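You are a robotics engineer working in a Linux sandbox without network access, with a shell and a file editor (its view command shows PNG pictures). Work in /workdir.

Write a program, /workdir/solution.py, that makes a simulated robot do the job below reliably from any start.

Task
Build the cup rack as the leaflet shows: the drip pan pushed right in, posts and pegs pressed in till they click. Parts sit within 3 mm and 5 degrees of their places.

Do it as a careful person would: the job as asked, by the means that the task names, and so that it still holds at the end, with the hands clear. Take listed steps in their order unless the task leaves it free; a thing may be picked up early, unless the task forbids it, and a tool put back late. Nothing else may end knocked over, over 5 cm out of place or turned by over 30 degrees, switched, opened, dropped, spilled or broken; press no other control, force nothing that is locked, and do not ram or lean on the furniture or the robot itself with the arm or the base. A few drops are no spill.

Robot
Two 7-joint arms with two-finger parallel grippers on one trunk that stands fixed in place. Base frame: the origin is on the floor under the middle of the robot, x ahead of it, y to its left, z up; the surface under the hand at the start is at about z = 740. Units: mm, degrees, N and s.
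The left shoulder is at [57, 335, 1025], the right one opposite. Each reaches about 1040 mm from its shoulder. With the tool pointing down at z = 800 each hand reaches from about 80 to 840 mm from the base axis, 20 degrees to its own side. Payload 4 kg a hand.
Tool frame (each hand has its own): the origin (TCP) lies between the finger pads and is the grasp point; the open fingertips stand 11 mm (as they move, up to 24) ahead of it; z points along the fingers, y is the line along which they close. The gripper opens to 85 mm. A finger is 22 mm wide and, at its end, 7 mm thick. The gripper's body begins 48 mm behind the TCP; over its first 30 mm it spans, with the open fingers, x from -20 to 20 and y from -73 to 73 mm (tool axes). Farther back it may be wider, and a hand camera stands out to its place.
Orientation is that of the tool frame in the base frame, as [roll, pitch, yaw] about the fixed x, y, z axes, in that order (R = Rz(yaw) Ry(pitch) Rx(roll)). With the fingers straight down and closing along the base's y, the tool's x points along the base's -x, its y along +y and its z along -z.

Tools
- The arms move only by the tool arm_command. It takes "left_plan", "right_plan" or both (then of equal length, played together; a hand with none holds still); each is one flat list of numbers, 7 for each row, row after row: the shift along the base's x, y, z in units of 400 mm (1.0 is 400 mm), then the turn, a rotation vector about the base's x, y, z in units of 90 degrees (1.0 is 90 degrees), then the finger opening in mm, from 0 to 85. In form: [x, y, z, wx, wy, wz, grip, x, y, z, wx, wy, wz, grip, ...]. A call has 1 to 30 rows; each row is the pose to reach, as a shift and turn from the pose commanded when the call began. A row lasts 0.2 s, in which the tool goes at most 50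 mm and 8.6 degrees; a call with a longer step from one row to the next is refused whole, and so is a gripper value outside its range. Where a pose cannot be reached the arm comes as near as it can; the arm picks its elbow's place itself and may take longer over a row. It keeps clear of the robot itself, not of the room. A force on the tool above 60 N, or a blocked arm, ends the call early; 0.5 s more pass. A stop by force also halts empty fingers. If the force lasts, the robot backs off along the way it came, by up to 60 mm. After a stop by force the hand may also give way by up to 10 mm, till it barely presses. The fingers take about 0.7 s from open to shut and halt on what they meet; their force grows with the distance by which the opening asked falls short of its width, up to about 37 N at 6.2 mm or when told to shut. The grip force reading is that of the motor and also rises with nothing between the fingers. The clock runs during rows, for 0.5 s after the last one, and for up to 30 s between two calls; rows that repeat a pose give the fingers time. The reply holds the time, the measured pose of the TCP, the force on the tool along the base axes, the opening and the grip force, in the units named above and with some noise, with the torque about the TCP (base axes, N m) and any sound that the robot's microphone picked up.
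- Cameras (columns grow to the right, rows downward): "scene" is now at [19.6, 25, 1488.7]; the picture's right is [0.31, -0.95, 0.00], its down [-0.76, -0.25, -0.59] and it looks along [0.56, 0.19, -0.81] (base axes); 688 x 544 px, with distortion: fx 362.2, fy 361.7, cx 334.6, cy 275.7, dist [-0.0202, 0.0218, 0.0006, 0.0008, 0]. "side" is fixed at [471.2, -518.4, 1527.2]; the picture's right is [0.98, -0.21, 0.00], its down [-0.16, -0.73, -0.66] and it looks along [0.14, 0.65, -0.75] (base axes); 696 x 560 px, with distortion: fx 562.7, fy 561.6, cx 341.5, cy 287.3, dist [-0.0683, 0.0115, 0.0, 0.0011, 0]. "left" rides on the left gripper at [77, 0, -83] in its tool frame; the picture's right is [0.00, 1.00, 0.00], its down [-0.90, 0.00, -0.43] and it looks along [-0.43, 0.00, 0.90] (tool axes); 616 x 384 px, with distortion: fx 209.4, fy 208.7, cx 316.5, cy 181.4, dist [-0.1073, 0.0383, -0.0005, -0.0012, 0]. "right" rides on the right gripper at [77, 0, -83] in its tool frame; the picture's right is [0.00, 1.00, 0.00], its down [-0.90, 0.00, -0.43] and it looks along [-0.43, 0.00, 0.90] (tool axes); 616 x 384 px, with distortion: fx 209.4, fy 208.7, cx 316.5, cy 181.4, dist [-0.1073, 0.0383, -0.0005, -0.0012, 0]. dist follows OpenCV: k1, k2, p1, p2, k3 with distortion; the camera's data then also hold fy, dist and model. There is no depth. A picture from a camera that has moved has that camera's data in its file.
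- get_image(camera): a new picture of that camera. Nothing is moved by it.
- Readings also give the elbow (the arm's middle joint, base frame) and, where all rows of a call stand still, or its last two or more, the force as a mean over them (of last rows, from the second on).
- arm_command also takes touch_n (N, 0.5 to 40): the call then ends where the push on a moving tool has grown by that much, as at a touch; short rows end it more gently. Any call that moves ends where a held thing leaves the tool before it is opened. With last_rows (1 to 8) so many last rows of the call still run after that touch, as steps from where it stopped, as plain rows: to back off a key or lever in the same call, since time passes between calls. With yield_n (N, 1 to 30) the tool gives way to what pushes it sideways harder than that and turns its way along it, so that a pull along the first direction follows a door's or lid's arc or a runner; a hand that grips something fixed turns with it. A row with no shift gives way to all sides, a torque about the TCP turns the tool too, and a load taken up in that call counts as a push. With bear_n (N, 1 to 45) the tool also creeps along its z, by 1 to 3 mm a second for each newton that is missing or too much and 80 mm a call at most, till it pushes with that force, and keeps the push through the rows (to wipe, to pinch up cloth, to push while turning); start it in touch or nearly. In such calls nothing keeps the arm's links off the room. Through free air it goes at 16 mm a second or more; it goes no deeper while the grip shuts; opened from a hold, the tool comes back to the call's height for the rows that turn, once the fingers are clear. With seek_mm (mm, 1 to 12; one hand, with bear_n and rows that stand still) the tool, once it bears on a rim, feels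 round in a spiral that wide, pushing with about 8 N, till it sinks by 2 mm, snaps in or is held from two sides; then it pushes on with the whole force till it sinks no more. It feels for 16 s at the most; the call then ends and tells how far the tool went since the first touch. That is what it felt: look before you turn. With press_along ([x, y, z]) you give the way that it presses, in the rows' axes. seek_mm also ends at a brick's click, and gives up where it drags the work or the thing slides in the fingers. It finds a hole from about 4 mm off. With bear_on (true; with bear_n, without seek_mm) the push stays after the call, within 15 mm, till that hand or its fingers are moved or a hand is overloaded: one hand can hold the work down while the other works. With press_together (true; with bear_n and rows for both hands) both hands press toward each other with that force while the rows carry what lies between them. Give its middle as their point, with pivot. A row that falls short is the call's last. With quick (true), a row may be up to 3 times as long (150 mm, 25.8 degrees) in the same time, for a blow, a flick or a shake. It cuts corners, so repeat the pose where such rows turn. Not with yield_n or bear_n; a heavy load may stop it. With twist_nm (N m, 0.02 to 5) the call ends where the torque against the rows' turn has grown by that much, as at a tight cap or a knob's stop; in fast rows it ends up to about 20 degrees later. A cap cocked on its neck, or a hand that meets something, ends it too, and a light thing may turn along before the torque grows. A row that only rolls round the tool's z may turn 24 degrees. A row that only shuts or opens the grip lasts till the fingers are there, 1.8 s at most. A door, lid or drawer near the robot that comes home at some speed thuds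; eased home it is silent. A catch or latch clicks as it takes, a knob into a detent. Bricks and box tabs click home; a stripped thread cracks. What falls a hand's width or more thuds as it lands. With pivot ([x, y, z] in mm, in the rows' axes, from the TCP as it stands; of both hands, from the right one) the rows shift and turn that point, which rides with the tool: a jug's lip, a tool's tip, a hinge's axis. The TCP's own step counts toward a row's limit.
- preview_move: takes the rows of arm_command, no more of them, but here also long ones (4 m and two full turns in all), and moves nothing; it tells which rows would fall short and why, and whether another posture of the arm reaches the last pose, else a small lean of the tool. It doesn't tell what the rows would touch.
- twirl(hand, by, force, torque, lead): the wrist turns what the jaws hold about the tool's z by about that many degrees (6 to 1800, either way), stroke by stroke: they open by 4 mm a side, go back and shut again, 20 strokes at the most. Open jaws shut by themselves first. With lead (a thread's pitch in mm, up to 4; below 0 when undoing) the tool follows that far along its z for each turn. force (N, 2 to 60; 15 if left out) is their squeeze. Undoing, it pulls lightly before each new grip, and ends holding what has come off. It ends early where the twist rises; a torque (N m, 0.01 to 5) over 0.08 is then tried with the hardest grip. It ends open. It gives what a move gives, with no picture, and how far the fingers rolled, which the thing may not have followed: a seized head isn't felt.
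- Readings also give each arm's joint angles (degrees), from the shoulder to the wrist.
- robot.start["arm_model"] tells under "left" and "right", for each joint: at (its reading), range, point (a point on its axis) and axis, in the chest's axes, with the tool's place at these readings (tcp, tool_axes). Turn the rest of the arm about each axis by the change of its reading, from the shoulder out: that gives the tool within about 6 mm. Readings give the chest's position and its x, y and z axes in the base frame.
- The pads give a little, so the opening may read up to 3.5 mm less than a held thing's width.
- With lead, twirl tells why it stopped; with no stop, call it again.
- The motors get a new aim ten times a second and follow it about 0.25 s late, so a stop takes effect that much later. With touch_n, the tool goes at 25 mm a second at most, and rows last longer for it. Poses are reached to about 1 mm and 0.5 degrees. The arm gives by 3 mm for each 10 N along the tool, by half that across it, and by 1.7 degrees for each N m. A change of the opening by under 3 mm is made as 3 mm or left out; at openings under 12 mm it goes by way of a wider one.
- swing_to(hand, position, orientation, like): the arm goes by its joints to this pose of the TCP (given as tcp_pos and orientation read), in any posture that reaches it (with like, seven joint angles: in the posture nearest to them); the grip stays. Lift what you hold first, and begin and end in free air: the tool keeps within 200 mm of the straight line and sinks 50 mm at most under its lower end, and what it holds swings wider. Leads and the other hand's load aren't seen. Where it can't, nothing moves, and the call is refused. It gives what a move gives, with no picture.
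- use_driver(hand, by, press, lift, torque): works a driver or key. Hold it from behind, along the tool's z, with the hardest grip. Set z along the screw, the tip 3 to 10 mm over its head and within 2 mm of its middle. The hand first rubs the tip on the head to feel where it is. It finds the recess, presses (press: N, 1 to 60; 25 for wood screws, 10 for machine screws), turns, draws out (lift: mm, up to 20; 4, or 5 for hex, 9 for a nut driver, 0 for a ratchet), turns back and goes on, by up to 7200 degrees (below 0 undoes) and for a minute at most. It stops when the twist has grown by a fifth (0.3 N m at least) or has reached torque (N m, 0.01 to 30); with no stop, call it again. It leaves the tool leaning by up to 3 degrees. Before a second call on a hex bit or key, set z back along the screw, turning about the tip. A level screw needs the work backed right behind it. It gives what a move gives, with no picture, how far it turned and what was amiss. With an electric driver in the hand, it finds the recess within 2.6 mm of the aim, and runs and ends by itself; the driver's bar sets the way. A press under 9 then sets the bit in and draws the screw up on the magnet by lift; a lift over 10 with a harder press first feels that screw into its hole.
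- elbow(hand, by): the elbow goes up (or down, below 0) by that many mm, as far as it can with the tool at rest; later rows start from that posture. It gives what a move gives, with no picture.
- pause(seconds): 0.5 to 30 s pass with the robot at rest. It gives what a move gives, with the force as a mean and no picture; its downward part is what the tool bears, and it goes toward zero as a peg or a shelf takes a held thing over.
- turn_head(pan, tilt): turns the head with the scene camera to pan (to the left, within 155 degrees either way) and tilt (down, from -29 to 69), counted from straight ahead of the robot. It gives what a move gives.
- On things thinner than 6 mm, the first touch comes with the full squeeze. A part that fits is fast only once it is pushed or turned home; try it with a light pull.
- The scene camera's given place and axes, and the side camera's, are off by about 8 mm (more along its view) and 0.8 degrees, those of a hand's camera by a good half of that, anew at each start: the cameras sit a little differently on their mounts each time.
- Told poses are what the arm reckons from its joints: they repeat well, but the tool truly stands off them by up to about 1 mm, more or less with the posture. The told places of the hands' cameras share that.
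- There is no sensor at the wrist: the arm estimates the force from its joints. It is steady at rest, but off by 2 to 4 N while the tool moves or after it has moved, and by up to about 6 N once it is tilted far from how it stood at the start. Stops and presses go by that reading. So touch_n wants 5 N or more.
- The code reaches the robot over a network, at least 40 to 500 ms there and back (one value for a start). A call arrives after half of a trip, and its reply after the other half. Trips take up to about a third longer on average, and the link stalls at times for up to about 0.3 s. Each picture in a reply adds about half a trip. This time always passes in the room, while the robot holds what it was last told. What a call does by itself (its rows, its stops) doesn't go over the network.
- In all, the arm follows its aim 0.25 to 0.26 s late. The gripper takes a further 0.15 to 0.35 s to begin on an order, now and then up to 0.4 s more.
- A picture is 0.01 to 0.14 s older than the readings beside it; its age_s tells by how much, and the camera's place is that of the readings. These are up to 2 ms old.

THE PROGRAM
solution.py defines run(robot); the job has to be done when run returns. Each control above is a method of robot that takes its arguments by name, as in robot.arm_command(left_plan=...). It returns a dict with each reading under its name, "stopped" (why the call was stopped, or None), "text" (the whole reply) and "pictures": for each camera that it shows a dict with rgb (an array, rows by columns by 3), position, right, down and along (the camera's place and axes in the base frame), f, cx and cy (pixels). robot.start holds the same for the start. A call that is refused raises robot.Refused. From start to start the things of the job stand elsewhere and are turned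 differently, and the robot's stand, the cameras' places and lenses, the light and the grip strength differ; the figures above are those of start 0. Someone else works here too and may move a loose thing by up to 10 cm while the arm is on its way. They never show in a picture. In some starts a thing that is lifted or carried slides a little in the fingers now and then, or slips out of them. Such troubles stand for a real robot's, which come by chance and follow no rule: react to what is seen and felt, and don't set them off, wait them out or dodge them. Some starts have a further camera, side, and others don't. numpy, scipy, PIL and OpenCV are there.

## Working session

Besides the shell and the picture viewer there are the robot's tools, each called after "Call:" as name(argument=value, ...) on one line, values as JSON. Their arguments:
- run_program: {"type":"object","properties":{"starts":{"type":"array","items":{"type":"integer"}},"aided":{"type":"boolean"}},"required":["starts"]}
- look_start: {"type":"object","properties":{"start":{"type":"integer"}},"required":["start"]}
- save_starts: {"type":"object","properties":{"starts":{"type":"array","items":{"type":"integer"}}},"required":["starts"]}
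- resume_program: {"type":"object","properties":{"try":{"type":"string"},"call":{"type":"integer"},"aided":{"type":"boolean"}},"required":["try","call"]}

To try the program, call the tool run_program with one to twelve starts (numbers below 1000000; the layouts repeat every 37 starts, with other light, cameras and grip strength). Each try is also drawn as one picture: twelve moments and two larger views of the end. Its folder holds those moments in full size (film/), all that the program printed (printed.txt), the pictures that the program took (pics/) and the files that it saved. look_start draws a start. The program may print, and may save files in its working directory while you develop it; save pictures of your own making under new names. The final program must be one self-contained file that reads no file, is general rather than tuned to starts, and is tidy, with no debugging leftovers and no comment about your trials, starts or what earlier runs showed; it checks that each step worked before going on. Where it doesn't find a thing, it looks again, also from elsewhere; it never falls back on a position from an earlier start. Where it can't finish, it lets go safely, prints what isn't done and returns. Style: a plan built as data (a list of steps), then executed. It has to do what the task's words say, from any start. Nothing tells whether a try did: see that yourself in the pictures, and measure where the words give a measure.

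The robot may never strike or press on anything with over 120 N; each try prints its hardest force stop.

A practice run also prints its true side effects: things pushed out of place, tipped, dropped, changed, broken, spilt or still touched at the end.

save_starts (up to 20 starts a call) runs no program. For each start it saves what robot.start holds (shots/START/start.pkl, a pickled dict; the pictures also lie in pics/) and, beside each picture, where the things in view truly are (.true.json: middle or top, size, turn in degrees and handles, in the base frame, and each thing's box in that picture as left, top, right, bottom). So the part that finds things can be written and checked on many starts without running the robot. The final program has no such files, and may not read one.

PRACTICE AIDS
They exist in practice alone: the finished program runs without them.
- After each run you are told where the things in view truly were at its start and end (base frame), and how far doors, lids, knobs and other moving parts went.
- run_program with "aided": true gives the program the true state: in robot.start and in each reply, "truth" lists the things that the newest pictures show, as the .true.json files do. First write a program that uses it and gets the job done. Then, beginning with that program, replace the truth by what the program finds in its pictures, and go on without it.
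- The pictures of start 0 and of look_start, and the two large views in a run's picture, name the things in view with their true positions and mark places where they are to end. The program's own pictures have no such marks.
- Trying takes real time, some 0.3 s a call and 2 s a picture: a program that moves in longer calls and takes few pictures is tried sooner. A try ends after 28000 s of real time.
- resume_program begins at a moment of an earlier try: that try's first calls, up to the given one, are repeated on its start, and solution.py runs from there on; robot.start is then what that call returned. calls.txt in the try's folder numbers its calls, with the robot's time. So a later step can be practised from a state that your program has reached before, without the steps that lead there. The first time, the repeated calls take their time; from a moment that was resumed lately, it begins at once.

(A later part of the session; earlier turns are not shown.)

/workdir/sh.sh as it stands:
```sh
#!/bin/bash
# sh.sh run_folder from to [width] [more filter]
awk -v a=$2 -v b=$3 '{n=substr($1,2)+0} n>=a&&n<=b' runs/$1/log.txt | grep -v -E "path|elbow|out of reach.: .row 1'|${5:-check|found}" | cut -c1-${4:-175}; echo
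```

```bash
cd /workdir && cat src/g_bench.py src/f_strays.py
```

```text
# ----------------------------------------------------------------------------
# What stands where
# ----------------------------------------------------------------------------

KIT = {TIER: 1, BASE: 1, COMB: 1, PAN: 1, HOLDER: 1, BAR: 2, POST_BLOCK: 1, DIVIDER: 1, PEG: 3, POST: 4}
SURE, LIKELY = 0.62, 0.48       # shares of a model's edges that must be found


class Thing:
    """A part, or a block that holds parts. It moves with its host, if it has one."""

    def __init__(self, kind, T, host=None):
        self.kind, self.pose, self.host = kind, T, host
        self.step, self.seat = None, None           # the step that it was put in for, and its place in the host
        self.home, self.pushes = False, 0           # whether it sits in that place; how often it was pushed on
        self.way_out = np.array([0, 0, 36.0])       # the shift that frees it from a host, in its own frame
        self.failures = collections.Counter()       # added costs of the holds that have failed on it

    @property
    def on_its_way(self):
        return self.step is not None and not self.home

    @property
    def lift(self):
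        """The shift that frees it."""
        return self.pose[:3, :3] @ self.way_out if self.host else np.array([0, 0, 22.0])

    @property
    def root(self):
        return self.host.root if self.host else self


def solids(things):
    return [(thing.kind.model, thing.pose) for thing in things]


def level_frame(T):
    return pose(T[:3, 3])


def cell_of(points):
    cells = ((points[..., :2] - GRID_CORNER) / CELL).round().astype(int)
    return tuple(np.moveaxis(np.clip(cells, 0, np.array(GRID_SIZE) - 1), -1, 0))


def fit_resting(kind, members, views, others=(), slack=0.03, trust=1.0):
    """Fits things that rest on the table as one. The first is of this kind; it is taken to have been
    mixed up if that fits better by more than trust."""
    T = members[0][1]
    fits = []
    for mixup in [np.eye(4)] + (list(kind.mixups) if trust < 1 else []):
        swap = T @ mixup @ inv(T)
        if mixup[2, 2] < 0:         # end for end: a lying rod is turned on the table
            if T[2, 2] > 0.5:
                continue
            swap = turned(np.eye(4), (0, 0, 180), apply(T, mixup[:3, 3] / 2))
        frame = level_frame(swap @ T @ pose(kind.model.middle))
        fit = Fit([(m, swap @ U) for m, U in members], views, frame, [5, 5, slack, 0.01, 0.01, 5], (6, 4, 2, 2), others)
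        fit.motion = frame @ at(*fit.change[:2], 0, fit.change[5]) @ inv(frame) @ swap
        fit.pose = fit.motion @ T
        fit.score *= colour_match(kind, fit.pose, views, [(m, fit.motion @ U) for m, U in members[1:]] + list(others))
        fits.append(fit)
    return max(fits, key=lambda fit: fit.score + trust * (fit is fits[0]))


def sheets(cells):
    """Those of the cells that belong to something as large as a leaflet."""
    cells = cv2.morphologyEx(cells.astype(np.uint8), cv2.MORPH_CLOSE, np.ones((3, 3)))
    cells = cv2.morphologyEx(cells, cv2.MORPH_OPEN, np.ones((33, 61)), borderValue=0)
    return cv2.dilate(cells, np.ones((5, 5))) > 0


class Bench:
    """The table with the things on it."""

    def __init__(self):
        self.things = []
        self.missing = []                                   # things that are no longer where they were
        self.top = np.ones(GRID_SIZE, bool)
        self.clutter = np.full(GRID_SIZE, 400, np.float32)  # heights of all that is not of the kit

    def all(self, kind):
        return [thing for thing in self.things if thing.kind is kind]

    def group(self, thing):
        """The thing's root, and everything that moves with it."""
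        return self.riders(thing.root)

    def riders(self, thing):
        """The thing, and everything that sits in it."""
        return [thing] + [rider for t in self.things if t.host is thing for rider in self.riders(t)]

    def shift(self, thing, motion):
        for rider in self.riders(thing):
            rider.pose = motion @ rider.pose

    def near(self, point, skip=()):
        return solids(t for t in self.things if t not in skip and norm((t.pose[:3, 3] - point)[:2]) < 330)

    @staticmethod
    def unpack(kind, T):
        """The things that belong together when one of this kind is found at T."""
        thing = Thing(kind, T)
        if kind is POST_BLOCK:
            return [thing] + [Thing(POST, T @ at(x, y, 4), thing) for x, y in POST_HOLES]
        if kind is DIVIDER and T[2, 2] > 0.9:
            thing.host = Thing(DIVIDER_BLOCK, T @ at(z=-4))
            return [thing, thing.host]
        return [thing]

    def find(self, kind, views, space, members=None, rough=False, depth=14):
        """The best fit for one more thing of this kind that rests on the table, or None."""
        allowed = self.top.copy()
        for thing in self.things:
            if thing.kind not in (POST_BLOCK, DIVIDER_BLOCK):
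                allowed &= ~footprint(thing.kind.model, thing.pose)
        members = members or (lambda T: solids(self.unpack(kind, T)))

        def tried(T, trust):
            seen = best_views(views, kind.model, T, 1 if rough else 4)
            return seen and fit_resting(kind, members(T), seen, self.near(T[:3, 3]), 6 if rough else 0.03, trust)

        guesses = [guess for template in kind.templates for guess in template.search(space, allowed, depth)]
        best = None
        for rank, (_, T) in enumerate(sorted(guesses, key=lambda guess: -guess[0])):
            fit = tried(T, 1)
            if fit and fit.score > 0.36:
                fit = tried(fit.pose, 0)
            if fit and fit.score > (best.score if best else LIKELY + 0.08 * (rank > 30)):
                best = fit
                if best.score > SURE:
                    break
        return best

    def lacking(self):
        return [kind for kind, count in KIT.items() if len(self.all(kind)) < count]

    def take_stock(self, views, space, wanted=KIT, rough=False, spot=None):
        """Looks for the kit's things that are not known yet; harder, if the pictures are close ones of a spot."""
        for kind in wanted:
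            lost = [thing for thing in self.missing if thing.kind is kind]
            while kind in self.lacking():
                fit = self.find(kind, views, space, rough=rough, depth=14 if spot is None else 30 if lost else 250)
                found = fit and self.unpack(kind, fit.pose)
                if lost and not (fit and fit.score > SURE + 0.06):
                    if spot is None:
                        break
                    near = [thing for thing in self.things if norm(thing.pose[:2, 3] - spot) < 420]
                    stray = fit_stray(kind, lost[-1].pose, spot, views, near, self.top, self.clutter)
                    if stray and stray.score > (fit.score + 0.04 if fit else LIKELY):
                        found = [Thing(kind, kind.upright(stray.pose))]
                if not found:
                    break
                self.things += found
                note("found", kind.name, fit and fit.score, found[0].pose[:3, 3], yaw_of(found[0].pose), found[0].pose[2, :3])

    def measure(self, thing, views, others=()):
        """Fits a thing that sits in a host. One that is not home yet may be anywhere on its way in."""
        starts, spread = [thing.pose], [0.4, 0.4, 0.04, 0.4, 0.4, 0.4]
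        if thing.on_its_way:
            way, (play, swivel) = np.array(thing.step.way), thing.step.play
            starts = [thing.host.pose @ pose(out * unit(way)) @ thing.seat for out in np.arange(0, norm(way), 6)]
            spread = [*np.where(way, 2, [play, play, 0.3]), swivel, swivel, swivel]
        others = self.near(thing.pose[:3, 3], self.riders(thing)) + list(others)
        fits = [Fit([(thing.kind.model, T)], views, T @ pose(thing.kind.model.middle), spread, (4, 3, 2, 2), others)
                for T in starts]
        fits[0].score += 0.03
        for fit in fits:
            fit.score *= colour_match(thing.kind, fit.pose, views, others)
        best = max(fits, key=lambda fit: fit.score)
        note("  measure", thing.kind.name, best.score, fits.index(best), best.change)
        return best

    def update(self, views, spot=None):
        """Checks that the known things are still there, and looks for all others."""
        space = colour_space(views, 36)
        self.top = table_top(space)
        for root in [thing for thing in self.things if not thing.host]:
            group = self.group(root)
            steady = [thing for thing in group if not thing.on_its_way]
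            members, seen = solids(steady), best_views(views, root.kind.model, root.pose, 4)
            fit = seen and fit_resting(root.kind, members, seen, self.near(root.pose[:3, 3], steady))
            note("check", root.kind.name, fit and fit.score, fit and fit.change)
            if fit and fit.score > SURE:
                self.shift(root, fit.motion)
                continue
            self.things = [thing for thing in self.things if thing not in group]
            if len(group) > 1 and root.kind in (BASE, POST_BLOCK):
                fit = self.find(root.kind, views, space, lambda T: [(m, T @ inv(root.pose) @ U) for m, U in members])
                self.things += group
                if fit:
                    turned_round = fit.pose[:3, 0] @ root.pose[:3, 0] < 0
                    self.shift(root, (fit.pose @ root.kind.mixups[0] if turned_round else fit.pose) @ inv(root.pose))
            elif len(group) == 1 and root.kind in (POST_BLOCK, DIVIDER_BLOCK):
                self.things.append(root)
            else:
                self.missing.append(root)
        doubtful = [thing for thing in self.things + self.missing if thing.host and not thing.home]
        self.things, self.missing = ([t for t in things if t not in doubtful] for things in (self.things, self.missing))
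        for thing in doubtful:
            if thing.kind in self.lacking() and thing.host in self.things:
                fit = self.measure(thing, best_views(views, thing.kind.model, thing.pose, 4))
                (self.things if fit.score > LIKELY else self.missing).append(thing)
                if fit.score > LIKELY:
                    thing.pose = fit.pose
        self.take_stock(views, space, spot=spot)
        self.missing = [thing for thing in self.missing if thing.kind in self.lacking()]
        self.map_clutter(space)

    def map_clutter(self, space):
        """Whatever hides the wood from all sides and is not of the kit is taken to be in the way."""
        blocked = (space[WOOD] < 0.12) | (space.sum(axis=0) < 0.3)
        heights = np.cumprod(blocked | np.roll(blocked, -1, axis=0), axis=0).sum(axis=0) * LAYER
        heights = cv2.morphologyEx(heights.astype(np.float32), cv2.MORPH_OPEN, np.ones((2, 2)))
        for thing in self.things:
            heights[footprint(thing.kind.model, thing.pose, 10)] = 0
        heights[np.cumsum(self.top, axis=0) == 0] = 0       # nothing stands before the table or beside it
        heights[(np.cumsum(self.top, axis=0) <= 4) | (np.cumsum(self.top[:, ::-1], axis=1)[:, ::-1] <= 4)
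                & (heights < 60)] = 0
        sheet = sheets((heights > 0) & self.top)            # these hide all behind them, but lean back
        heights[sheet] = np.minimum(heights, 2.2 * CELL * np.cumsum(sheet, axis=0))[sheet]
        by_wall = self.top & ~sheet & (np.cumsum(self.top[::-1], axis=0)[::-1] < 30)
        for thing in self.things:                           # nor can the wood be seen between a part and the wall
            for behind in np.arange(0, thing.kind.model.high[2], 15):
                heights[by_wall & footprint(thing.kind.model, shifted(thing.pose, (behind, 0, 0)), 14)] = 0
        self.clutter = np.minimum(self.clutter, heights)

    def heights(self, skip=()):
        heights = self.clutter.copy()
        for thing in self.things:
            if thing not in skip:
                for piece in thing.kind.model.pieces:
                    under = footprint(piece, thing.pose)
                    heights[under] = np.maximum(heights[under], apply(thing.pose, piece.corners)[:, 2].max() - TABLE)
        for thing in self.missing:      # it may lie on top of whatever is there
            around = footprint(thing.kind.model, thing.pose, 60)
            heights[around] = heights[around].max(initial=0) + min(60, thing.kind.model.high[2])
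        return heights

    def cloud(self, skip=()):
        """Points on everything that the hand must keep clear of."""
        rim = self.clutter - cv2.erode(self.clutter, np.ones((3, 3)))
        points = [apply(t.pose, t.kind.model.skin) for t in self.things if t not in skip]
        for drop in np.arange(0, 280, 14):
            cells = np.argwhere(rim > drop) if drop else 2 * np.argwhere(self.clutter[::2, ::2] > 0)
            points.append(np.c_[GRID_CORNER + CELL * cells, TABLE + self.clutter[tuple(cells.T)] - drop])
        return np.vstack(points)

# ----------------------------------------------------------------------------
# Finding a part that has fallen and may lie in any way, on anything
# ----------------------------------------------------------------------------

VOXEL = 3.0
PAIRS = np.triu_indices(3)


def products(directions):
    """Six numbers for each direction; the dot product of two such is their squared cosine."""
    return directions[..., PAIRS[0]] * directions[..., PAIRS[1]] * np.where(PAIRS[0] == PAIRS[1], 1, 2 ** 0.5)


def unexplained(view, things, top, colour):
    """What a picture shows that the known things don't account for.

    For each pixel: how much speaks for a further part of this colour, the way its edge runs, and a
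    count of one. Also how far each pixel sees.
    """
    u, v = np.meshgrid(*[np.arange(0.5, n, 2) for n in view.size])
    flat = cv2.undistortPoints(np.c_[u.ravel(), v.ravel()][:, None], view.lens, view.dist)[:, 0]
    ends = apply(view.camera, 800 * unit(np.c_[flat, np.ones(len(flat))]))
    shares = np.clip((view.eye[2] - TABLE) / np.maximum(view.eye[2] - ends[:, 2], 1e-3), 0, 1)
    expected = ~top[cell_of(view.eye + shares[:, None] * (ends - view.eye))]
    hand = fingers_model(view.opening).hides(apply(inv(view.tool), view.eye), apply(inv(view.tool), ends), 2.0)
    new_edge = np.ones(view.size[::-1], np.float32)
    for thing in things:
        model, T = thing.kind.model, thing.pose
        met = model.hits(apply(inv(T), view.eye), apply(inv(T), ends))
        expected = np.where(met < shares, thing.kind.colour is not None and (thing.kind.colour == GREEN) == (colour == GREEN), expected)
        shares = np.minimum(shares, met)
        points, tangents = view.edge_points(model, T, solids(t for t in things if t is not thing))
        dashes = view.project(apply(T, points[:, None] + [[-2], [2]] * tangents[:, None]))
        cv2.polylines(new_edge, list(dashes.round().astype(np.int32)), False, 0, 3)

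    def full(values):
        return cv2.resize(values.reshape(*u.shape, -1).astype(np.float32), tuple(view.size))

    own = colours(view)[..., GREEN if colour == GREEN else GREY]
    speaks = own * (1 - cv2.dilate(full(expected), np.ones((5, 5)))) - (1 - own) * (0.08 if colour == GREY_SPOT else 1)
    tone = np.log(view.tone + 25)
    slopes = np.stack([cv2.Sobel(tone, -1, *d) / 8 for d in ((1, 0), (0, 1))], axis=-1)
    slope = np.take_along_axis(slopes, (slopes ** 2).sum(axis=3).argmax(axis=2)[..., None, None], 2)[:, :, 0]
    strength = (slope ** 2).sum(axis=2) / ((slope ** 2).sum(axis=2) + EDGE_CONTRAST ** 2) * new_edge
    across = unit(np.dstack([slope, -(slope * full(flat)).sum(axis=2)])) @ view.camera[:3, :3].T
    along = np.cross(across, unit(full(ends) - view.eye))
    edges = cv2.GaussianBlur((strength[..., None] * (products(along) - products(across))).astype(np.float32), (0, 0), 1.3)
    return np.dstack([speaks, edges, np.ones_like(own)]), full(np.where(hand, 0, 800 * shares))


class Traces:
    """The unexplained colours and edges of several pictures, gathered in the space round a spot."""

    def __init__(self, kind, spot, views, things, top, clutter):
        reach = 100 + kind.model.radius
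        self.kind, self.corner = kind, np.r_[spot[:2] - reach, TABLE - 2 * VOXEL]
        self.shape = (np.array([2 * reach, 2 * reach, 260]) / VOXEL).astype(int)
        self.voxels = (self.corner + VOXEL * np.indices(self.shape).reshape(3, -1).T).astype(np.float32)
        sums = np.zeros((len(self.voxels), 8), np.float32)
        for view in views:
            maps, sight = unexplained(view, things, top, kind.colour)
            local = apply(inv(view.camera), self.voxels)
            uv = view.pixels(local)
            shown = np.flatnonzero(view.inside(uv) & (local[:, 2] > 15))
            u, v = uv[shown].round().astype(int).T
            in_front = np.linalg.norm(local[shown], axis=1) < sight[v, u] + 3
            sums[shown[in_front]] += maps[v[in_front], u[in_front]]
        self.colour, self.edges = sums[:, 0] / (sums[:, 7] + 1.5), sums[:, 1:7] / (sums[:, 7:] + 1.5)
        floor = TABLE - 1 + cv2.dilate(np.where(clutter > 0, clutter + 12, clutter), np.ones((3, 3)))
        barred = self.voxels[:, 2] < floor[cell_of(self.voxels)]
        barred |= np.pad(np.zeros(self.shape - 2, bool), 1, constant_values=True).ravel()
        self.colour[barred], self.edges[barred] = -1, 0
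        outlines = [kind.model.outline(1000 * at(yaw=a)[:3, 0]) for a in (0, 45, 90, 135)]
        points, tangents = (np.vstack(column) for column in zip(*outlines))
        picked = CHANCE.permutation(len(points))[:110]
        self.points, self.tangents, self.core = points[picked], tangents[picked], kind.model.core[:50]

    def scores(self, turns, middles):
        """How well the part accounts for the traces, for each of many turns and places of its middle."""
        def index(points):
            moved = (points - self.kind.model.middle) @ turns.transpose(0, 2, 1) + middles[:, None]
            cells = ((moved - self.corner) / VOXEL + 0.5).astype(int)
            return np.ravel_multi_index(np.moveaxis(cells, 2, 0), self.shape, mode="clip")

        edges = (self.edges[index(self.points)] * products(self.tangents @ turns.transpose(0, 2, 1))).sum(axis=2)
        return 2.5 * edges.mean(axis=1) + self.colour[index(self.core)].mean(axis=1)

    def climb(self, turns, middles, count):
        """Lets the best of many guesses climb at random. Gives the best poses that differ."""
        model, scores = self.kind.model, self.scores(turns, middles)
        for stride, climbers in zip(np.geomspace(9, 1, 24), np.geomspace(600, 100, 24).astype(int)):
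            best = np.argsort(-scores)[:climbers].repeat(16)
            strides = stride * CHANCE.uniform(0.2, 1, (len(best), 1)) * CHANCE.normal(size=(len(best), 6))
            strides[::16] = 0
            turns = Rotation.from_rotvec(strides[:, :3] * 1.5 / model.radius).as_matrix() @ turns[best]
            middles = middles[best] + strides[:, 3:]
            scores = self.scores(turns, middles)
            best = scores.reshape(-1, 16).argmax(axis=1) + 16 * np.arange(climbers)
            turns, middles, scores = turns[best], middles[best], scores[best]
        poses = []
        for k in np.argsort(-scores):
            T = pose(middles[k] - turns[k] @ model.middle)
            T[:3, :3] = turns[k]
            if len(poses) < count and all(np.dot(gap(T @ twin, U), (1, 0.5)) > 14
                                          for twin in self.kind.twins for U in poses):
                poses.append(T)
        return poses

    def guesses(self, last, tries=30000):
        """Poses that account for the traces: the part has fallen straight from its last pose, or has tumbled."""
        model = self.kind.model
        strays = CHANCE.uniform(0, 1, (tries, 1)) * CHANCE.normal(size=(tries, 6))
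        middles = apply(last, model.middle) + 30 * strays[:, 3:]
        middles[:, 2] = CHANCE.uniform(TABLE, middles[:, 2].clip(TABLE))
        poses = self.climb(Rotation.from_rotvec(0.25 * strays[:, :3]).as_matrix() @ last[:3, :3], middles, 5)
        promise = np.maximum(0, self.colour + 2 * np.linalg.norm(self.edges, axis=1)).astype(float) ** 4 + 1e-9
        turns = Rotation.random(tries, CHANCE).as_matrix()
        offsets = turns @ CHANCE.choice(self.core - model.middle, tries)[..., None]
        return poses + self.climb(turns, CHANCE.choice(self.voxels, tries, p=promise / promise.sum()) - offsets[..., 0], 9)

    def score(self, T):
        return self.scores(T[None, :3, :3], apply(T, self.kind.model.middle)[None])[0]


def fit_stray(kind, last, spot, views, things, top, clutter):
    """The best fit for a part that lies somehow near a spot, or None."""
    others, best = solids(things), None
    traces = Traces(kind, spot, best_views(views, HOLDER.model, at(*spot, TABLE + 20), 10), things, top, clutter)
    for guess in traces.guesses(last):
        for T in [guess] + [guess @ mixup for mixup in kind.mixups]:
            seen = best_views(views, kind.model, T, 5)
            if not seen:
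                continue
            fit = Fit([(kind.model, T)], seen, T @ pose(kind.model.middle), [4, 4, 4, 5, 5, 5], (5, 4, 3, 2, 2), others)
            fit.score *= colour_match(kind, fit.pose, seen, others) * ramp(traces.score(fit.pose), 0.05, 0.35)
            skin = apply(fit.pose, kind.model.skin)
            depths = np.max([TABLE - skin[:, 2]] + [model.depth(apply(inv(U), skin)) for model, U in others], axis=0)
            if depths.max() > -4 and (depths > 2.5).mean() < 0.25 and (best is None or fit.score > best.score):
                best = fit
    note("stray", kind.name, best and best.score, best and traces.score(best.pose), best and apply(best.pose, kind.model.middle), best and best.pose[2, :3])
    return best
```

```bash
cd /workdir && cat src/h_routes.py src/f_search.py
```

```text
# ----------------------------------------------------------------------------
# Choosing a hand, a grip and a way for each part, and a site for the rack
# ----------------------------------------------------------------------------

HOVER = at(z=-60)       # where the hand stops to look, on its way to a grip
NO_WAY = 1000.0         # the cost of what cannot be done
RELAY = 40.0            # the cost of setting a part down to take it anew
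SKIM = 12.0             # how far above the bare table a load is carried
SLOPE = 2.0             # how steeply a path rises and falls
CRAMPED = 250.0         # the cost above which a part is better shoved clear first
NUDGE = 40.0            # how far it is then shoved
CLEARING = 22.0         # the cost of moving a small part out of the rack's way


def lean_of(tool):
    return np.degrees(np.arccos(np.clip(-tool[..., 2, 2], -1, 1)))


def reach_costs(arm, tools):
    """How awkward it is for the arm to stand at each of the tool poses, and to come and go."""
    costs = np.full(len(tools), NO_WAY)
    wrists = tools[:, :3, 3] - arm.hand_length * tools[:, :3, 2]
    maybe = np.linalg.norm(wrists - arm.pivots[1], axis=1) < arm.length
    if maybe.any():
        ease = arm.postures(np.vstack([shifted(tools[maybe], (0, 0, 20)), tools[maybe] @ HOVER]))[1]
        ease, lean = ease.reshape(2, -1).min(axis=0), lean_of(tools[maybe])
        costs[maybe] = np.where(ease < 0, NO_WAY, np.maximum(0, 22 - ease) ** 2 / 25 + (lean / 22) ** 2.7)
    return costs


def room_cost(tool, opening, cloud):
    """How tight it is for the hand at this pose."""
    hand = hand_model(opening)
    if apply(tool, hand.corners)[:, 2].min() < TABLE:
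        return NO_WAY
    points = apply(inv(tool), cloud)
    by_tips = points[:, 2] > -20
    room = min(2 * hand.clearance(points[by_tips]), hand.clearance(points[~by_tips]))
    return min(NO_WAY, max(0, 18 - room) ** 2 / 4 + 8 * max(0, 6 - room) ** 2)


def hold_costs(arms, grips, poses, cloud):
    """The cost of holding a part at each pose: rows by pose, columns by arm and grip."""
    tools = np.array([T @ grip.pose for T in poses for grip in grips])
    costs = np.array([reach_costs(arm, tools) for arm in arms]).reshape(len(arms), len(poses), len(grips))
    for i, T in enumerate(poses):
        near = cloud[np.linalg.norm(cloud[:, :2] - T[:2, 3], axis=1) < 380]
        for k in np.flatnonzero(costs[:, i].min(axis=0) < NO_WAY):
            costs[:, i, k] += grips[k].cost + room_cost(T @ grips[k].pose, grips[k].opening, near)
    return np.hstack(costs)


def room_map(bench, skip):
    """For each cell, how far it is from any thing, and how far from the table's edges."""
    return [cv2.distanceTransform(np.pad(free, 1).astype(np.uint8), cv2.DIST_L2, 5)[1:-1, 1:-1] * CELL
            for free in (bench.heights(skip) == 0, bench.top)]


def plan_points(model, T=np.eye(4)):
    """Points all over the ground plan of a model."""
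    points = apply(T, model.skin) * [1, 1, 0]
    return points[np.unique((points / 10).round(), axis=0, return_index=True)[1]]


def least(field, points, places):
    """The lowest value of a map under a set of points, for each of many poses of the set."""
    return field[cell_of(points @ places[:, :3, :3].transpose(0, 2, 1) + places[:, None, :3, 3])].min(axis=1)


def places_on_table(step, yaw_step):
    return np.array([at(x, y, TABLE, yaw) for yaw in range(0, 360, yaw_step)
                     for x in range(260, 720, step) for y in range(-260, 560, step)])


def height_over_table(thing, T):
    return apply(T, thing.kind.model.corners)[:, 2].min() - TABLE


def rest_places(bench, thing, site=None):
    """Free places within easy reach where a part can be set down, turned every way; if given, off the rack's site."""
    free, inside = room_map(bench, [thing])
    if site is not None:
        free[footprint(BASE.model, site, 80) | footprint(HOLDER.model, site @ HOLDER_SEAT, 80)
             | footprint(PAN.model, site @ pose(PAN_WAY) @ PAN_SEAT, 35)] = 0
    places, chosen, rests = places_on_table(30, 30), [], list(thing.kind.relay_rests)
    if not thing.host and all(rest[2, :3] @ thing.pose[2, :3] < 0.9 for rest in rests):
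        middle = apply(thing.pose, thing.kind.model.middle)
        rests.append(shifted(thing.pose, -np.r_[middle[:2], TABLE + height_over_table(thing, thing.pose)]))
    for rest in rests:
        points = plan_points(thing.kind.model, rest)
        room = np.minimum(least(free, points, places), least(inside, points, places) - 15)
        worth = np.minimum(room, 70) - np.linalg.norm(places[:, :2, 3] - [430, 0], axis=1) / 8
        for same_yaw in np.split(np.arange(len(places)), 12):
            picked = []
            for k in same_yaw[np.argsort(-worth[same_yaw])]:
                if room[k] > 14 and len(picked) < 3 and all(gap(places[k], P)[0] > 110 for P in picked):
                    picked.append(places[k])
            chosen += [P @ rest for P in picked]
    return chosen


def lift_needed(arm, poses, heights, margin):
    """How much higher than each pose the hand, with its load, must be to keep a margin from everything."""
    body = [(hand_model(max(arm.opening, arm.grip)), np.eye(4))] + arm.carried(np.eye(4))
    points = np.vstack([apply(T, model.skin[::2]) for model, T in body]).astype(np.float32)
    grown = cv2.dilate(heights, np.ones((2 * round(0.7 * margin / CELL) + 1,) * 2))
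    floor = TABLE + np.where(grown > 0, grown + margin, min(margin, SKIM))
    return np.array([(floor[cell_of(moved)] - moved[:, 2]).max() for moved in (apply(T, points) for T in poses)])


def profile(arm, goal, poses, from_start, to_goal, heights):
    """The heights for poses between here and goal: a load goes as low as it can, an empty hand stays up."""
    low, margins = poses[:, 2, 3].copy(), np.array([2, 8, 14, 22])[np.digitize(np.minimum(from_start, to_goal), (14, 32, 56))]
    for margin in set(margins):
        low[margins == margin] += lift_needed(arm, poses[margins == margin], heights, margin)
    for end, distance in ((arm.tool, from_start), (goal, to_goal)):
        low = np.maximum(low, end[2, 3] - (SLOPE * np.maximum(0, distance - 16) if arm.load else np.maximum(0, distance - 130)))
    return low if arm.load else np.maximum(low, poses[:, 2, 3])


def find_way(arm, goal, sweep, heights, inside):
    """The cheapest way over a grid of places, as (cost, rows of x, y and the share of the turn)."""
    ends = np.array([arm.tool[:2, 3], goal[:2, 3]])
    spots = np.vstack([ends, np.mgrid[150:950:30, -780:880:30].reshape(2, -1).T])
    apart = np.linalg.norm(spots[:, None] - ends, axis=2)
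    near = apart.sum(axis=1) < norm(ends[0] - ends[1]) + 600
    spots, apart = spots[near], apart[near]
    shares = np.r_[0, 1, apart[2:, 0] / apart[2:].sum(axis=1)]
    poses = sweep(goal, shares)
    poses[:, :2, 3] = spots
    poses[:, 2, 3] = profile(arm, goal, poses, *apart.T, heights)
    toll = 1 + np.maximum(0, 8 - arm.postures(poses)[1]) ** 2 / 8
    if arm.load:
        corners = np.array([apply(T @ arm.hold, arm.load.kind.model.corners) for T in poses])
        middles = cell_of(corners.mean(axis=1))
        toll += (corners[..., 2].min(axis=1) - TABLE) / 20 + cv2.blur(heights, (15, 15))[middles] / 5
        toll += np.maximum(0, 90 - inside[middles]) / 10
    a, b = KDTree(spots).query_pairs(70, output_type="ndarray").T
    costs = np.linalg.norm(poses[a, :3, 3] - poses[b, :3, 3], axis=1) * (toll[a] + toll[b]) / 2 + 1
    total, onward = dijkstra(coo_matrix((costs, (a, b)), (len(spots),) * 2), False, 1, True)
    chain = [0]
    while chain[-1] != 1:
        chain.append(onward[chain[-1]])
    return total[0], np.c_[spots, shares][chain]


def plan_path(arm, goal, bench):
    """Poses that lead to goal round or over everything in between, and by how much they overstrain the arm."""
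    heights, inside = bench.heights(bench.riders(arm.load) if arm.load else ()), room_map(bench, ())[1]
    best = np.inf, None, None
    for sweep in (arm.level_sweep, arm.sweep):
        cost, way = find_way(arm, goal, sweep, heights, inside)
        counts = np.maximum(np.linalg.norm(np.diff(way[:, :2], axis=0), axis=1) / 12, np.abs(np.diff(way[:, 2])) * 50)
        way = np.vstack([np.linspace(a, b, int(n) + 1, False) for a, b, n in zip(way, way[1:], counts)] + [way[-1]])
        poses = sweep(goal, way[:, 2])
        poses[:, :2, 3] = way[:, :2]
        gone = np.cumsum([0] + [max(4, norm(step)) for step in np.diff(way[:, :2], axis=0)])
        low = profile(arm, goal, poses, gone, gone[-1] - gone, heights)
        poses[:, 2, 3] = (low - SLOPE * np.maximum(0, np.abs(gone[:, None] - gone) - 20)).max(axis=1)
        strain = max(0, 3 - arm.postures(poses)[1].min())
        if cost + 500 * strain < best[0]:
            best = cost + 500 * strain, [arm.tool, *poses, goal], strain
        note("   path", cost, strain, gone[-1], poses[:, 2, 3].max())
        if strain == 0 and gone[-1] < 1.25 * gap(arm.tool, goal)[0] + 200:
            break
    return best[1:]


def can_carry(bench, arm, thing, grip, place):
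    """Whether the arm reaches all the way, were it to carry a part by this grip."""
    arm = copy.copy(arm)
    arm.load, arm.hold, arm.opening, arm.grip = thing, grip.hold, grip.width, 0
    arm.tool = shifted(thing.pose @ grip.pose, thing.lift)
    arm.joints = arm.postures([arm.tool])[0][0]
    return plan_path(arm, shifted(place @ inv(grip.hold), (0, 0, 16)), bench)[1] < 8


Leg = collections.namedtuple("Leg", "cost thing arm grip goal place")


def plan_leg(bench, arms, thing, goals, relay=True, skip=(), firm=False):
    """The first leg of the easiest way to bring a part to one of the goals.

    A goal is a list of poses that the part passes through; a grip that is not firm stops after the
    second and leaves the rest to another. The leg ends at a goal (its number), or at a place where
    the part is set down to be taken by another grip or hand.
    """
    grips, cloud = thing.kind.grips, bench.cloud([*bench.riders(thing), *skip])
    take = hold_costs(arms, grips, [thing.pose], cloud)[0] + [thing.failures[arm, g] for arm in arms for g in grips]
    finish = hold_costs(arms, grips, [T for goal in goals for T in goal], cloud).reshape(len(goals), -1, len(take))
    regrip = NO_WAY if firm else 2 * RELAY * (finish.shape[1] > 2)
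    finish = np.where([g.firm for g in grips] * len(arms), finish.max(axis=1), finish[:, :2].max(axis=1) + regrip)
    onward, places = finish, []
    if relay and (take + finish).min() > RELAY:
        places = rest_places(bench, thing)
    if places:
        rest = hold_costs(arms, grips, places, cloud) + [[height_over_table(thing, place)] for place in places]
        for _ in range(2):
            onward = np.vstack([finish, rest + RELAY + (rest + onward.min(axis=0)).min(axis=1, keepdims=True)])
    total, ends = take + onward, [goal[0] for goal in goals] + places
    for _ in range(12):
        end, hold = np.unravel_index(total.argmin(), total.shape)
        arm, grip = arms[hold // len(grips)], grips[hold % len(grips)]
        if total[end, hold] >= NO_WAY or firm or can_carry(bench, arm, thing, grip, ends[end]):
            break
        total[:, hold] += 2 * RELAY
    if end < len(goals):
        return Leg(total[end, hold], thing, arm, grip, end, None)
    return Leg(total[end, hold], thing, arm, grip, None, ends[end])


def plan_nudge(bench, arms, thing):
    """A stroke of the shut fingers that shoves a hemmed-in part to where it can be gripped, or None."""
    model, loose = thing.kind.model, [thing] + [t for t in bench.all(thing.kind) if not t.host]
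    every, others, fixed = (cloud[np.linalg.norm(cloud[:, :2] - thing.pose[:2, 3], axis=1) < 300]
                            for cloud in (bench.cloud(skip) for skip in ((), [thing], loose)))
    skin = apply(thing.pose, model.skin)
    best, least_cost = None, hold_costs(arms, thing.kind.grips, [thing.pose], others).min() - 100
    for angle in CHANCE.uniform(0, 15) + np.arange(0, 360, 15):
        way = at(yaw=angle)[:3, 0]
        places = [shifted(thing.pose, share * NUDGE * way) for share in (0, 0.3, 0.6, 1)]
        rooms = [model.clearance(apply(inv(T), fixed)) for T in places]
        after = hold_costs(arms, thing.kind.grips, places[-1:], others).min() + CHANCE.uniform(0, 40)
        if min(rooms) < min(0, rooms[0]) - 2.5 or after > least_cost:
            continue
        for point in CHANCE.choice(skin, 40):
            ahead = skin[np.linalg.norm(np.cross(skin - point, way)[:, 2:], axis=1) < 6]
            point = point + way * ((ahead - point) @ way).min()
            tip = max(TABLE + 3, ahead[:, 2].min() + 2)
            touch = at(*point[:2], tip + tip_reach(0), angle + 90 * CHANCE.integers(4)) @ DOWN
            stroke = np.array([shifted(touch, by * way) for by in (-18, 0, NUDGE - 9)])
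            room = room_cost(stroke[0], 0, every) + max(room_cost(T, 0, fixed) for T in stroke)
            for arm in arms:
                cost = after + room / 3 + reach_costs(arm, stroke).max() if room < 400 else NO_WAY
                if cost < least_cost:
                    best, least_cost = (arm, stroke[0], stroke[-1]), cost
    return best


def small_parts(bench):
    return [thing for thing in bench.things if thing.kind in (PEG, BAR) and not thing.host]


def crowding(points, sites):
    """The cost of a small part at these points, for a rack at each site: by the rack, or in the pan's lane."""
    points = ((points - sites[:, None, :3, 3]) @ sites[:, :3, :3])[..., :2]
    rack, lane = (np.linalg.norm(np.maximum(0, np.abs(points - middle) - half), axis=2).min(axis=1)
                  for middle, half in (((13, 0), (133, 70)), ((0, -145), (87, 70))))
    return np.maximum(0, 85 - rack) ** 2 / 40 + np.maximum(0, 32 - lane) ** 2 / 10


def rack_sites(bench, arms, count=6):
    """The best places for the base as (cost, pose): free, with room for the pan, and within reach."""
    base = bench.all(BASE)[0]
    places = np.vstack([places_on_table(20, 10), base.pose[None]])
    free, inside = room_map(bench, bench.group(base) + small_parts(bench))
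    body = np.vstack([plan_points(BASE.model), plan_points(HOLDER.model, HOLDER_SEAT)])
    lane = plan_points(PAN.model, pose(PAN_WAY) @ PAN_SEAT)
    tab = (pose(PAN_WAY) @ PAN_SEAT @ at(y=-67))[None, :3, 3]

    def reach(arm, points):
        distance = np.linalg.norm(points @ places[:, :2, :3].transpose(0, 2, 1) + places[:, None, :2, 3]
                                  - arm.pivots[1, :2], axis=2)
        return (np.maximum(0, np.maximum(distance - 660, 320 - distance)).max(axis=1) / 20) ** 2

    edge = least(inside, body[::3], places)
    cost = np.where(edge < 25, NO_WAY, np.maximum(0, 100 - edge) ** 2 / 160)
    cost += np.maximum(0, 30 - least(inside, lane[::5], places)) / 3
    for points, wanted in ((body, 32), (lane, 24)):
        room = least(free, points, places)
        cost += np.where(room < 10, NO_WAY, np.maximum(0, wanted - room) ** 2 / 15)
    for thing in small_parts(bench):
        cost += np.minimum(CLEARING, crowding(apply(thing.pose, thing.kind.model.corners[::4]), places))
    cost += np.maximum(0, 260 - (places @ np.r_[tab[0], 1])[:, 0]) ** 2 / 200
    corners = np.c_[CORNERS, [0] * 4]
    for kind, points in ((PAN, tab), (HOLDER, HOLDER_SEAT[None, :3, 3]), (POST, corners), (TIER, np.zeros((1, 3)))):
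        for thing in bench.all(kind)[:1]:
            nearest = min(arms, key=lambda arm: norm(thing.pose[:2, 3] - arm.pivots[1, :2]))
            cost += reach(nearest, points)
    cost[:-1] += 10
    best = []
    for k in np.argsort(cost)[:400]:
        if cost[k] < NO_WAY and len(best) < count and all(np.dot(gap(places[k], P), (1, 2)) > 50 for _, P in best):
            best.append((cost[k], places[k]))
    return best

# ----------------------------------------------------------------------------
# Finding things on the table by colour and shape
# ----------------------------------------------------------------------------

CELL, LAYER = 4.0, 8.0
GRID_CORNER, GRID_SIZE = np.array([120.0, -720.0]), (240, 400)


def ramp(value, low, high):
    return np.clip((value - low) / (high - low), 0, 1)


def chroma(view):
    tone = cv2.GaussianBlur(view.tone, (0, 0), 0.6) + 3
    return np.log(tone[..., [0, 2]] / tone[..., 1:2])


def wood_chroma(views):
    """The table's colour as this camera shows it: the commonest warm one."""
    c = np.vstack([chroma(view)[:170:3, ::3].reshape(-1, 2) for view in views])
    c = c[c[:, 0] - c[:, 1] > 0.3]
    mode = np.median(c, axis=0)
    for _ in range(8):
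        mode = c[np.linalg.norm(c - mode, axis=1) < 0.1].mean(axis=0)
    return mode


def colours(view):
    """How grey, green and wooden each pixel is."""
    if view.colours is None:
        c = chroma(view) - view.arm.wood
        green = ramp(-c.sum(axis=2), 0.25, 0.5)
        grey = ramp(c[..., 1] - c[..., 0], 0.3, 0.5) * (1 - green)
        wood = (1 - green - grey) * (1 - ramp(c[..., 0], 0.15, 0.25))
        view.colours = np.dstack([grey, green, wood]).astype(np.float32)
    return view.colours


def colour_match(kind, T, views, others):
    """How well the pictures show a green part's colour where it should be (at most 1)."""
    if kind.colour != GREEN:
        return 1.0
    shown = [np.ones(5)]
    for view in views:
        points = apply(T, kind.model.core)
        u, v = view.project(points[view.shows(points, [(m, U, 1.0) for m, U in others])]).round().astype(int).T
        shown.append(colours(view)[v, u, GREEN])
    return min(1.0, 0.15 + np.concatenate(shown).mean())


def colour_maps(view):
    """Grey, green and wood in the undistorted picture, times a weight, and that weight."""
    maps = cv2.undistort(np.pad(colours(view), ((0, 0), (0, 0), (0, 1)), constant_values=1), view.lens, view.dist)
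    u, v = np.meshgrid(np.arange(2, view.size[0], 4), np.arange(2, view.size[1], 4))
    rays = np.c_[u.ravel(), v.ravel(), np.ones(u.size)] @ np.linalg.inv(view.lens).T
    ends = apply(inv(view.tool) @ view.camera, 300 * rays)
    hand = fingers_model(view.opening).hides(apply(inv(view.tool), view.eye), ends, 3.0)
    weight = ramp(-unit(rays) @ view.camera[2, :3], 0.3, 0.9) * ~hand
    weight = cv2.erode(weight.reshape(u.shape).astype(np.float32), np.ones((3, 3)))
    return maps * cv2.resize(weight, tuple(view.size))[..., None]


def colour_space(views, layers):
    """For each cell over the table, the share of the pictures that show each colour through it."""
    sums = np.zeros((layers, *GRID_SIZE, 4), np.float32)
    for view in views:
        maps, to_camera = colour_maps(view), inv(view.camera)
        for k in range(layers):
            origin = apply(to_camera, [*GRID_CORNER, TABLE + LAYER * k])
            H = view.lens @ np.c_[CELL * to_camera[:3, 1], CELL * to_camera[:3, 0], origin]
            sums[k] += cv2.warpPerspective(maps, H, GRID_SIZE[::-1], flags=cv2.WARP_INVERSE_MAP | cv2.INTER_LINEAR)
    return np.moveaxis(sums[..., :3] / (sums[..., 3:] + 0.05), 3, 0)


def footprint(model, T, margin=0.0):
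    """The cells of the table that lie under a model, or within margin of those."""
    cells = (apply(T, model.corners)[:, :2] - GRID_CORNER) / CELL
    mask = np.ones(GRID_SIZE, np.uint8)
    cv2.fillConvexPoly(mask, cv2.convexHull(cells[:, ::-1].round().astype(np.int32)), 0)
    return cv2.distanceTransform(mask, cv2.DIST_L2, 5) <= margin / CELL


class Template:
    """Points in and round a model that rests on the table: the first show its colour, the others not.

    span: after how many degrees of turn it looks the same.
    """

    def __init__(self, model, rest, colour, span):
        self.rest, self.colour, self.span = rest, colour, span
        corners = apply(rest, model.corners)
        self.radius = np.linalg.norm(corners[:, :2], axis=1).max()
        points = np.random.default_rng(0).uniform(corners.min(axis=0) - 12, corners.max(axis=0) + 12, (40000, 3))
        points[:, 2] = np.maximum(0, (points[:, 2] / LAYER).round()) * LAYER
        depth = model.depth(apply(inv(rest), points))

        def covered(points):
            """From how many of eight sides the model shows at each point."""
            eyes = [np.array([230 * np.cos(a), 230 * np.sin(a), 500]) for a in np.radians(range(0, 360, 45))]
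            return sum(model.hides(apply(inv(rest), eye), apply(inv(rest), eye + (points - eye) * 501
                                                                / (500 - points[:, 2:])), 0.5) for eye in eyes)

        inner, outer = points[depth > -0.5][:600], points[(depth < -5) & (depth > -10)][:1500]
        rim = covered(inner + [3, 3, 0]) + covered(inner - [3, 3, 0]) < 16
        self.inner = np.vstack([inner[rim][:150], inner[-50:]])
        self.outer = outer[covered(outer) <= 5][:200]

    def search(self, space, allowed, count):
        """The best few places as (score, pose), with the model's origin over an allowed cell."""
        pad = int(self.radius / CELL) + 6
        if self.colour == GREY_SPOT:
            own = np.array([cv2.morphologyEx(layer, cv2.MORPH_TOPHAT, np.ones((6, 6))) for layer in space[GREY]])
        else:
            own = space[self.colour] ** 3
        own, bare = (np.pad((100 * share).astype(np.int16), ((0, 0), (pad, pad), (pad, pad)))
                     for share in (own, 1 - (1 - space[WOOD]) ** 3))
        peaks = []
        for yaw in np.linspace(0, self.span, int(np.ceil(self.span / np.clip(500 / self.radius, 4, 12))), False):
            score = allowed.astype(np.float32)
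            for points, shown, power in ((self.inner, own, 1), (self.outer, bare, 1.4)):
                total = np.zeros(GRID_SIZE, np.int16)
                for i, j, k in (apply(at(yaw=yaw), points) / [CELL, CELL, LAYER] + [pad, pad, 0]).round().astype(int):
                    total += shown[k, i:i + GRID_SIZE[0], j:j + GRID_SIZE[1]]
                score *= (total.astype(np.float32) / (100 * len(points))) ** power
            top = (score == cv2.dilate(score, np.ones((7, 7)))) & (score > 0.05)
            peaks += [(float(score[i, j]), *(GRID_CORNER + CELL * np.array([i, j])), yaw) for i, j in np.argwhere(top)]
        best = []
        for peak in sorted(peaks, reverse=True):
            if all(np.hypot(peak[1] - b[1], peak[2] - b[2]) > 16
                   or abs(wrap((peak[3] - b[3]) * 360 / self.span)) * self.span / 360 > 45 for b in best):
                best.append(peak)
                if len(best) == count:
                    break
        return [(score, at(x, y, TABLE, yaw) @ self.rest) for score, x, y, yaw in best]


def table_top(space):
    """The cells that the table covers, whatever stands on them."""
    wood = cv2.morphologyEx((space[WOOD, 0] > 0.7).astype(np.uint8), cv2.MORPH_OPEN, np.ones((5, 5)))
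    _, labels, stats, _ = cv2.connectedComponentsWithStats(wood)
    cells = np.argwhere((labels > 0) & (stats[labels, cv2.CC_STAT_AREA] > 150))
    return cv2.fillConvexPoly(np.zeros(GRID_SIZE, np.uint8), cv2.convexHull(cells[:, ::-1].astype(np.int32)), 1) > 0


def calibrate(views, things):
    """Finds how each hand's camera sits on its mount, from (model, pose) of things on the table."""
    arms = list({view.arm: 0 for view in views})
    pairs = [(view, k) for k, (model, T) in enumerate(things) for view in best_views(views, model, T, 9)]

    def mount_error(x, arm):
        i = 6 * arms.index(arm)
        return arm.mount_error @ pose(x[i:i + 3], x[i + 3:i + 6])

    def scene(x):
        errors = {arm: mount_error(x, arm) for arm in arms}
        poses = [shifted(turned(T, (0, 0, yaw)), (dx, dy, 0))
                 for (_, T), (dx, dy, yaw) in zip(things, x[6 * len(arms):].reshape(-1, 3))]
        return [(view, view.told @ errors[view.arm], things[k][0], poses[k]) for view, k in pairs]

    x, _, score = adjust(scene, [4, 4, 4, 0.5, 0.5, 0.5] * len(arms) + [8, 8, 5] * len(things), (7, 5, 4, 3, 2, 2))
    for arm in arms:
        arm.mount_error = mount_error(x, arm)
    for view in views:
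        view.camera = view.told @ view.arm.mount_error
    return score


def best_views(views, model, T, count):
    """The pictures in which a model shows largest and least hidden."""
    points, worth = apply(T, model.corners[::3]), []
    for view in views:
        worth.append(view.shows(points, []).mean() ** 2 * 350 / np.linalg.norm(points - view.eye, axis=1).mean())
    return [views[k] for k in np.argsort(worth)[::-1][:count] if worth[k] > 0.2]
```

```bash
cd /workdir && ./sh.sh 019_start1 215 232; ./sh.sh 019_start1 360 369; ./sh.sh 019_start4 322 333; ./sh.sh 019_start4 392 403; nproc
```

```text
#218 376s   measure post 0.74 0 [0.1 0.1 0.0 0.2 -0.1 0.0]
#218 376s   measure post 0.74 0 [0.1 -0.1 0.0 -0.1 -0.0 0.0]
#218 376s   measure post 0.70 0 [0.0 0.0 -0.0 0.1 -0.1 -0.0]
#218 376s   measure post 0.71 0 [-0.0 0.0 -0.0 0.1 0.1 0.0]
#218 376s leg divider 143.60 left [0.0 -22.1 75.0] 0.00 None
#221 389s travel right [440.0 -620.0 1040.0] (0.71 0.22) [-35.7 23.7 2.9 77.3 -1.3 78.9 128.4]
#223 394s travel left [288.9 -216.2 823.6] (1.14 0.37) [72.7 50.1 11.1 71.4 -10.1 59.4 -124.1]
#224 394s locate divider 0.82 [0.7 -1.3 -0.0 0.0 -0.0 -0.1]
#226 397s lower [0.5 0.3 0.2] [-0.5 0.8 1.4]
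#227 398s grip 0.00 [-0.5 2.2 4.5] 17.40
#229 402s SETBACK the fingers do not get hold of the divider
#231 411s travel left [380.0 230.0 1010.0] (1.35 0.22) [-13.9 8.9 -35.4 106.0 5.5 67.1 156.8]

#360 616s travel left [440.0 620.0 1040.0] (0.28 0.10) [-41.3 24.0 -6.0 77.2 2.5 79.0 125.3]
#361 619s travel right [282.2 29.5 823.6] (0.85 0.26) [60.5 32.7 3.6 108.9 -3.4 38.6 -67.4]
#362 619s locate divider 0.82 [-0.6 -0.4 -0.0 -0.0 -0.0 0.1]
#364 622s lower [-0.2 -0.5 -0.8] [-3.9 0.5 -0.7]
#365 624s grip 0.00 [-3.2 -1.4 6.3] 17.30
#367 628s SETBACK the fingers do not get hold of the divider
#368 632s travel right [440.0 -620.0 1040.0] (1.24 0.30) [-62.3 29.0 -41.5 76.7 19.2 81.0 111.3]
#368 632s end 579.84

#323 612s travel left [440.0 620.0 1040.0] (0.65 0.30) [-41.1 23.9 -5.4 77.3 2.0 78.9 125.9]
#325 620s travel right [477.6 56.3 823.6] (1.36 0.43) [20.3 55.8 -45.7 76.3 41.1 64.5 50.5]
#326 620s locate divider 0.81 [0.2 -0.0 -0.0 0.0 0.0 -0.1]
#328 624s lower [-0.2 -0.1 0.1] [-1.5 -1.1 2.5]
#329 626s grip 0.00 [-0.8 -0.5 7.3] 14.20
#331 630s SETBACK the fingers do not get hold of the divider
#333 635s travel right [380.0 -230.0 1010.0] (0.81 0.30) [-18.4 9.0 -40.5 106.1 6.3 66.9 155.7]

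#394 739s travel left [440.0 620.0 1040.0] (1.15 0.42) [-39.3 23.8 -3.2 77.2 1.8 79.1 126.0]
#395 746s travel right [622.6 -0.6 816.9] (0.38 0.45) [4.5 50.8 -27.7 90.5 -1.1 17.3 44.3]
#396 746s locate divider 0.84 [0.4 -0.4 -0.0 -0.0 0.0 0.1]
#398 750s lower [-0.1 -0.5 -0.5] [0.4 1.5 1.0]
#399 751s   ! stopped in row 1 (right hand): the held thing left the tool; the commanded pose is now the measured one 
#399 751s grip 0.00 [2.1 2.0 0.0] 14.30
#401 754s SETBACK the fingers do not get hold of the divider
#402 759s travel right [380.0 -230.0 1010.0] (0.99 0.22) [-39.2 18.0 -71.4 105.5 18.3 69.3 142.2]

2
```

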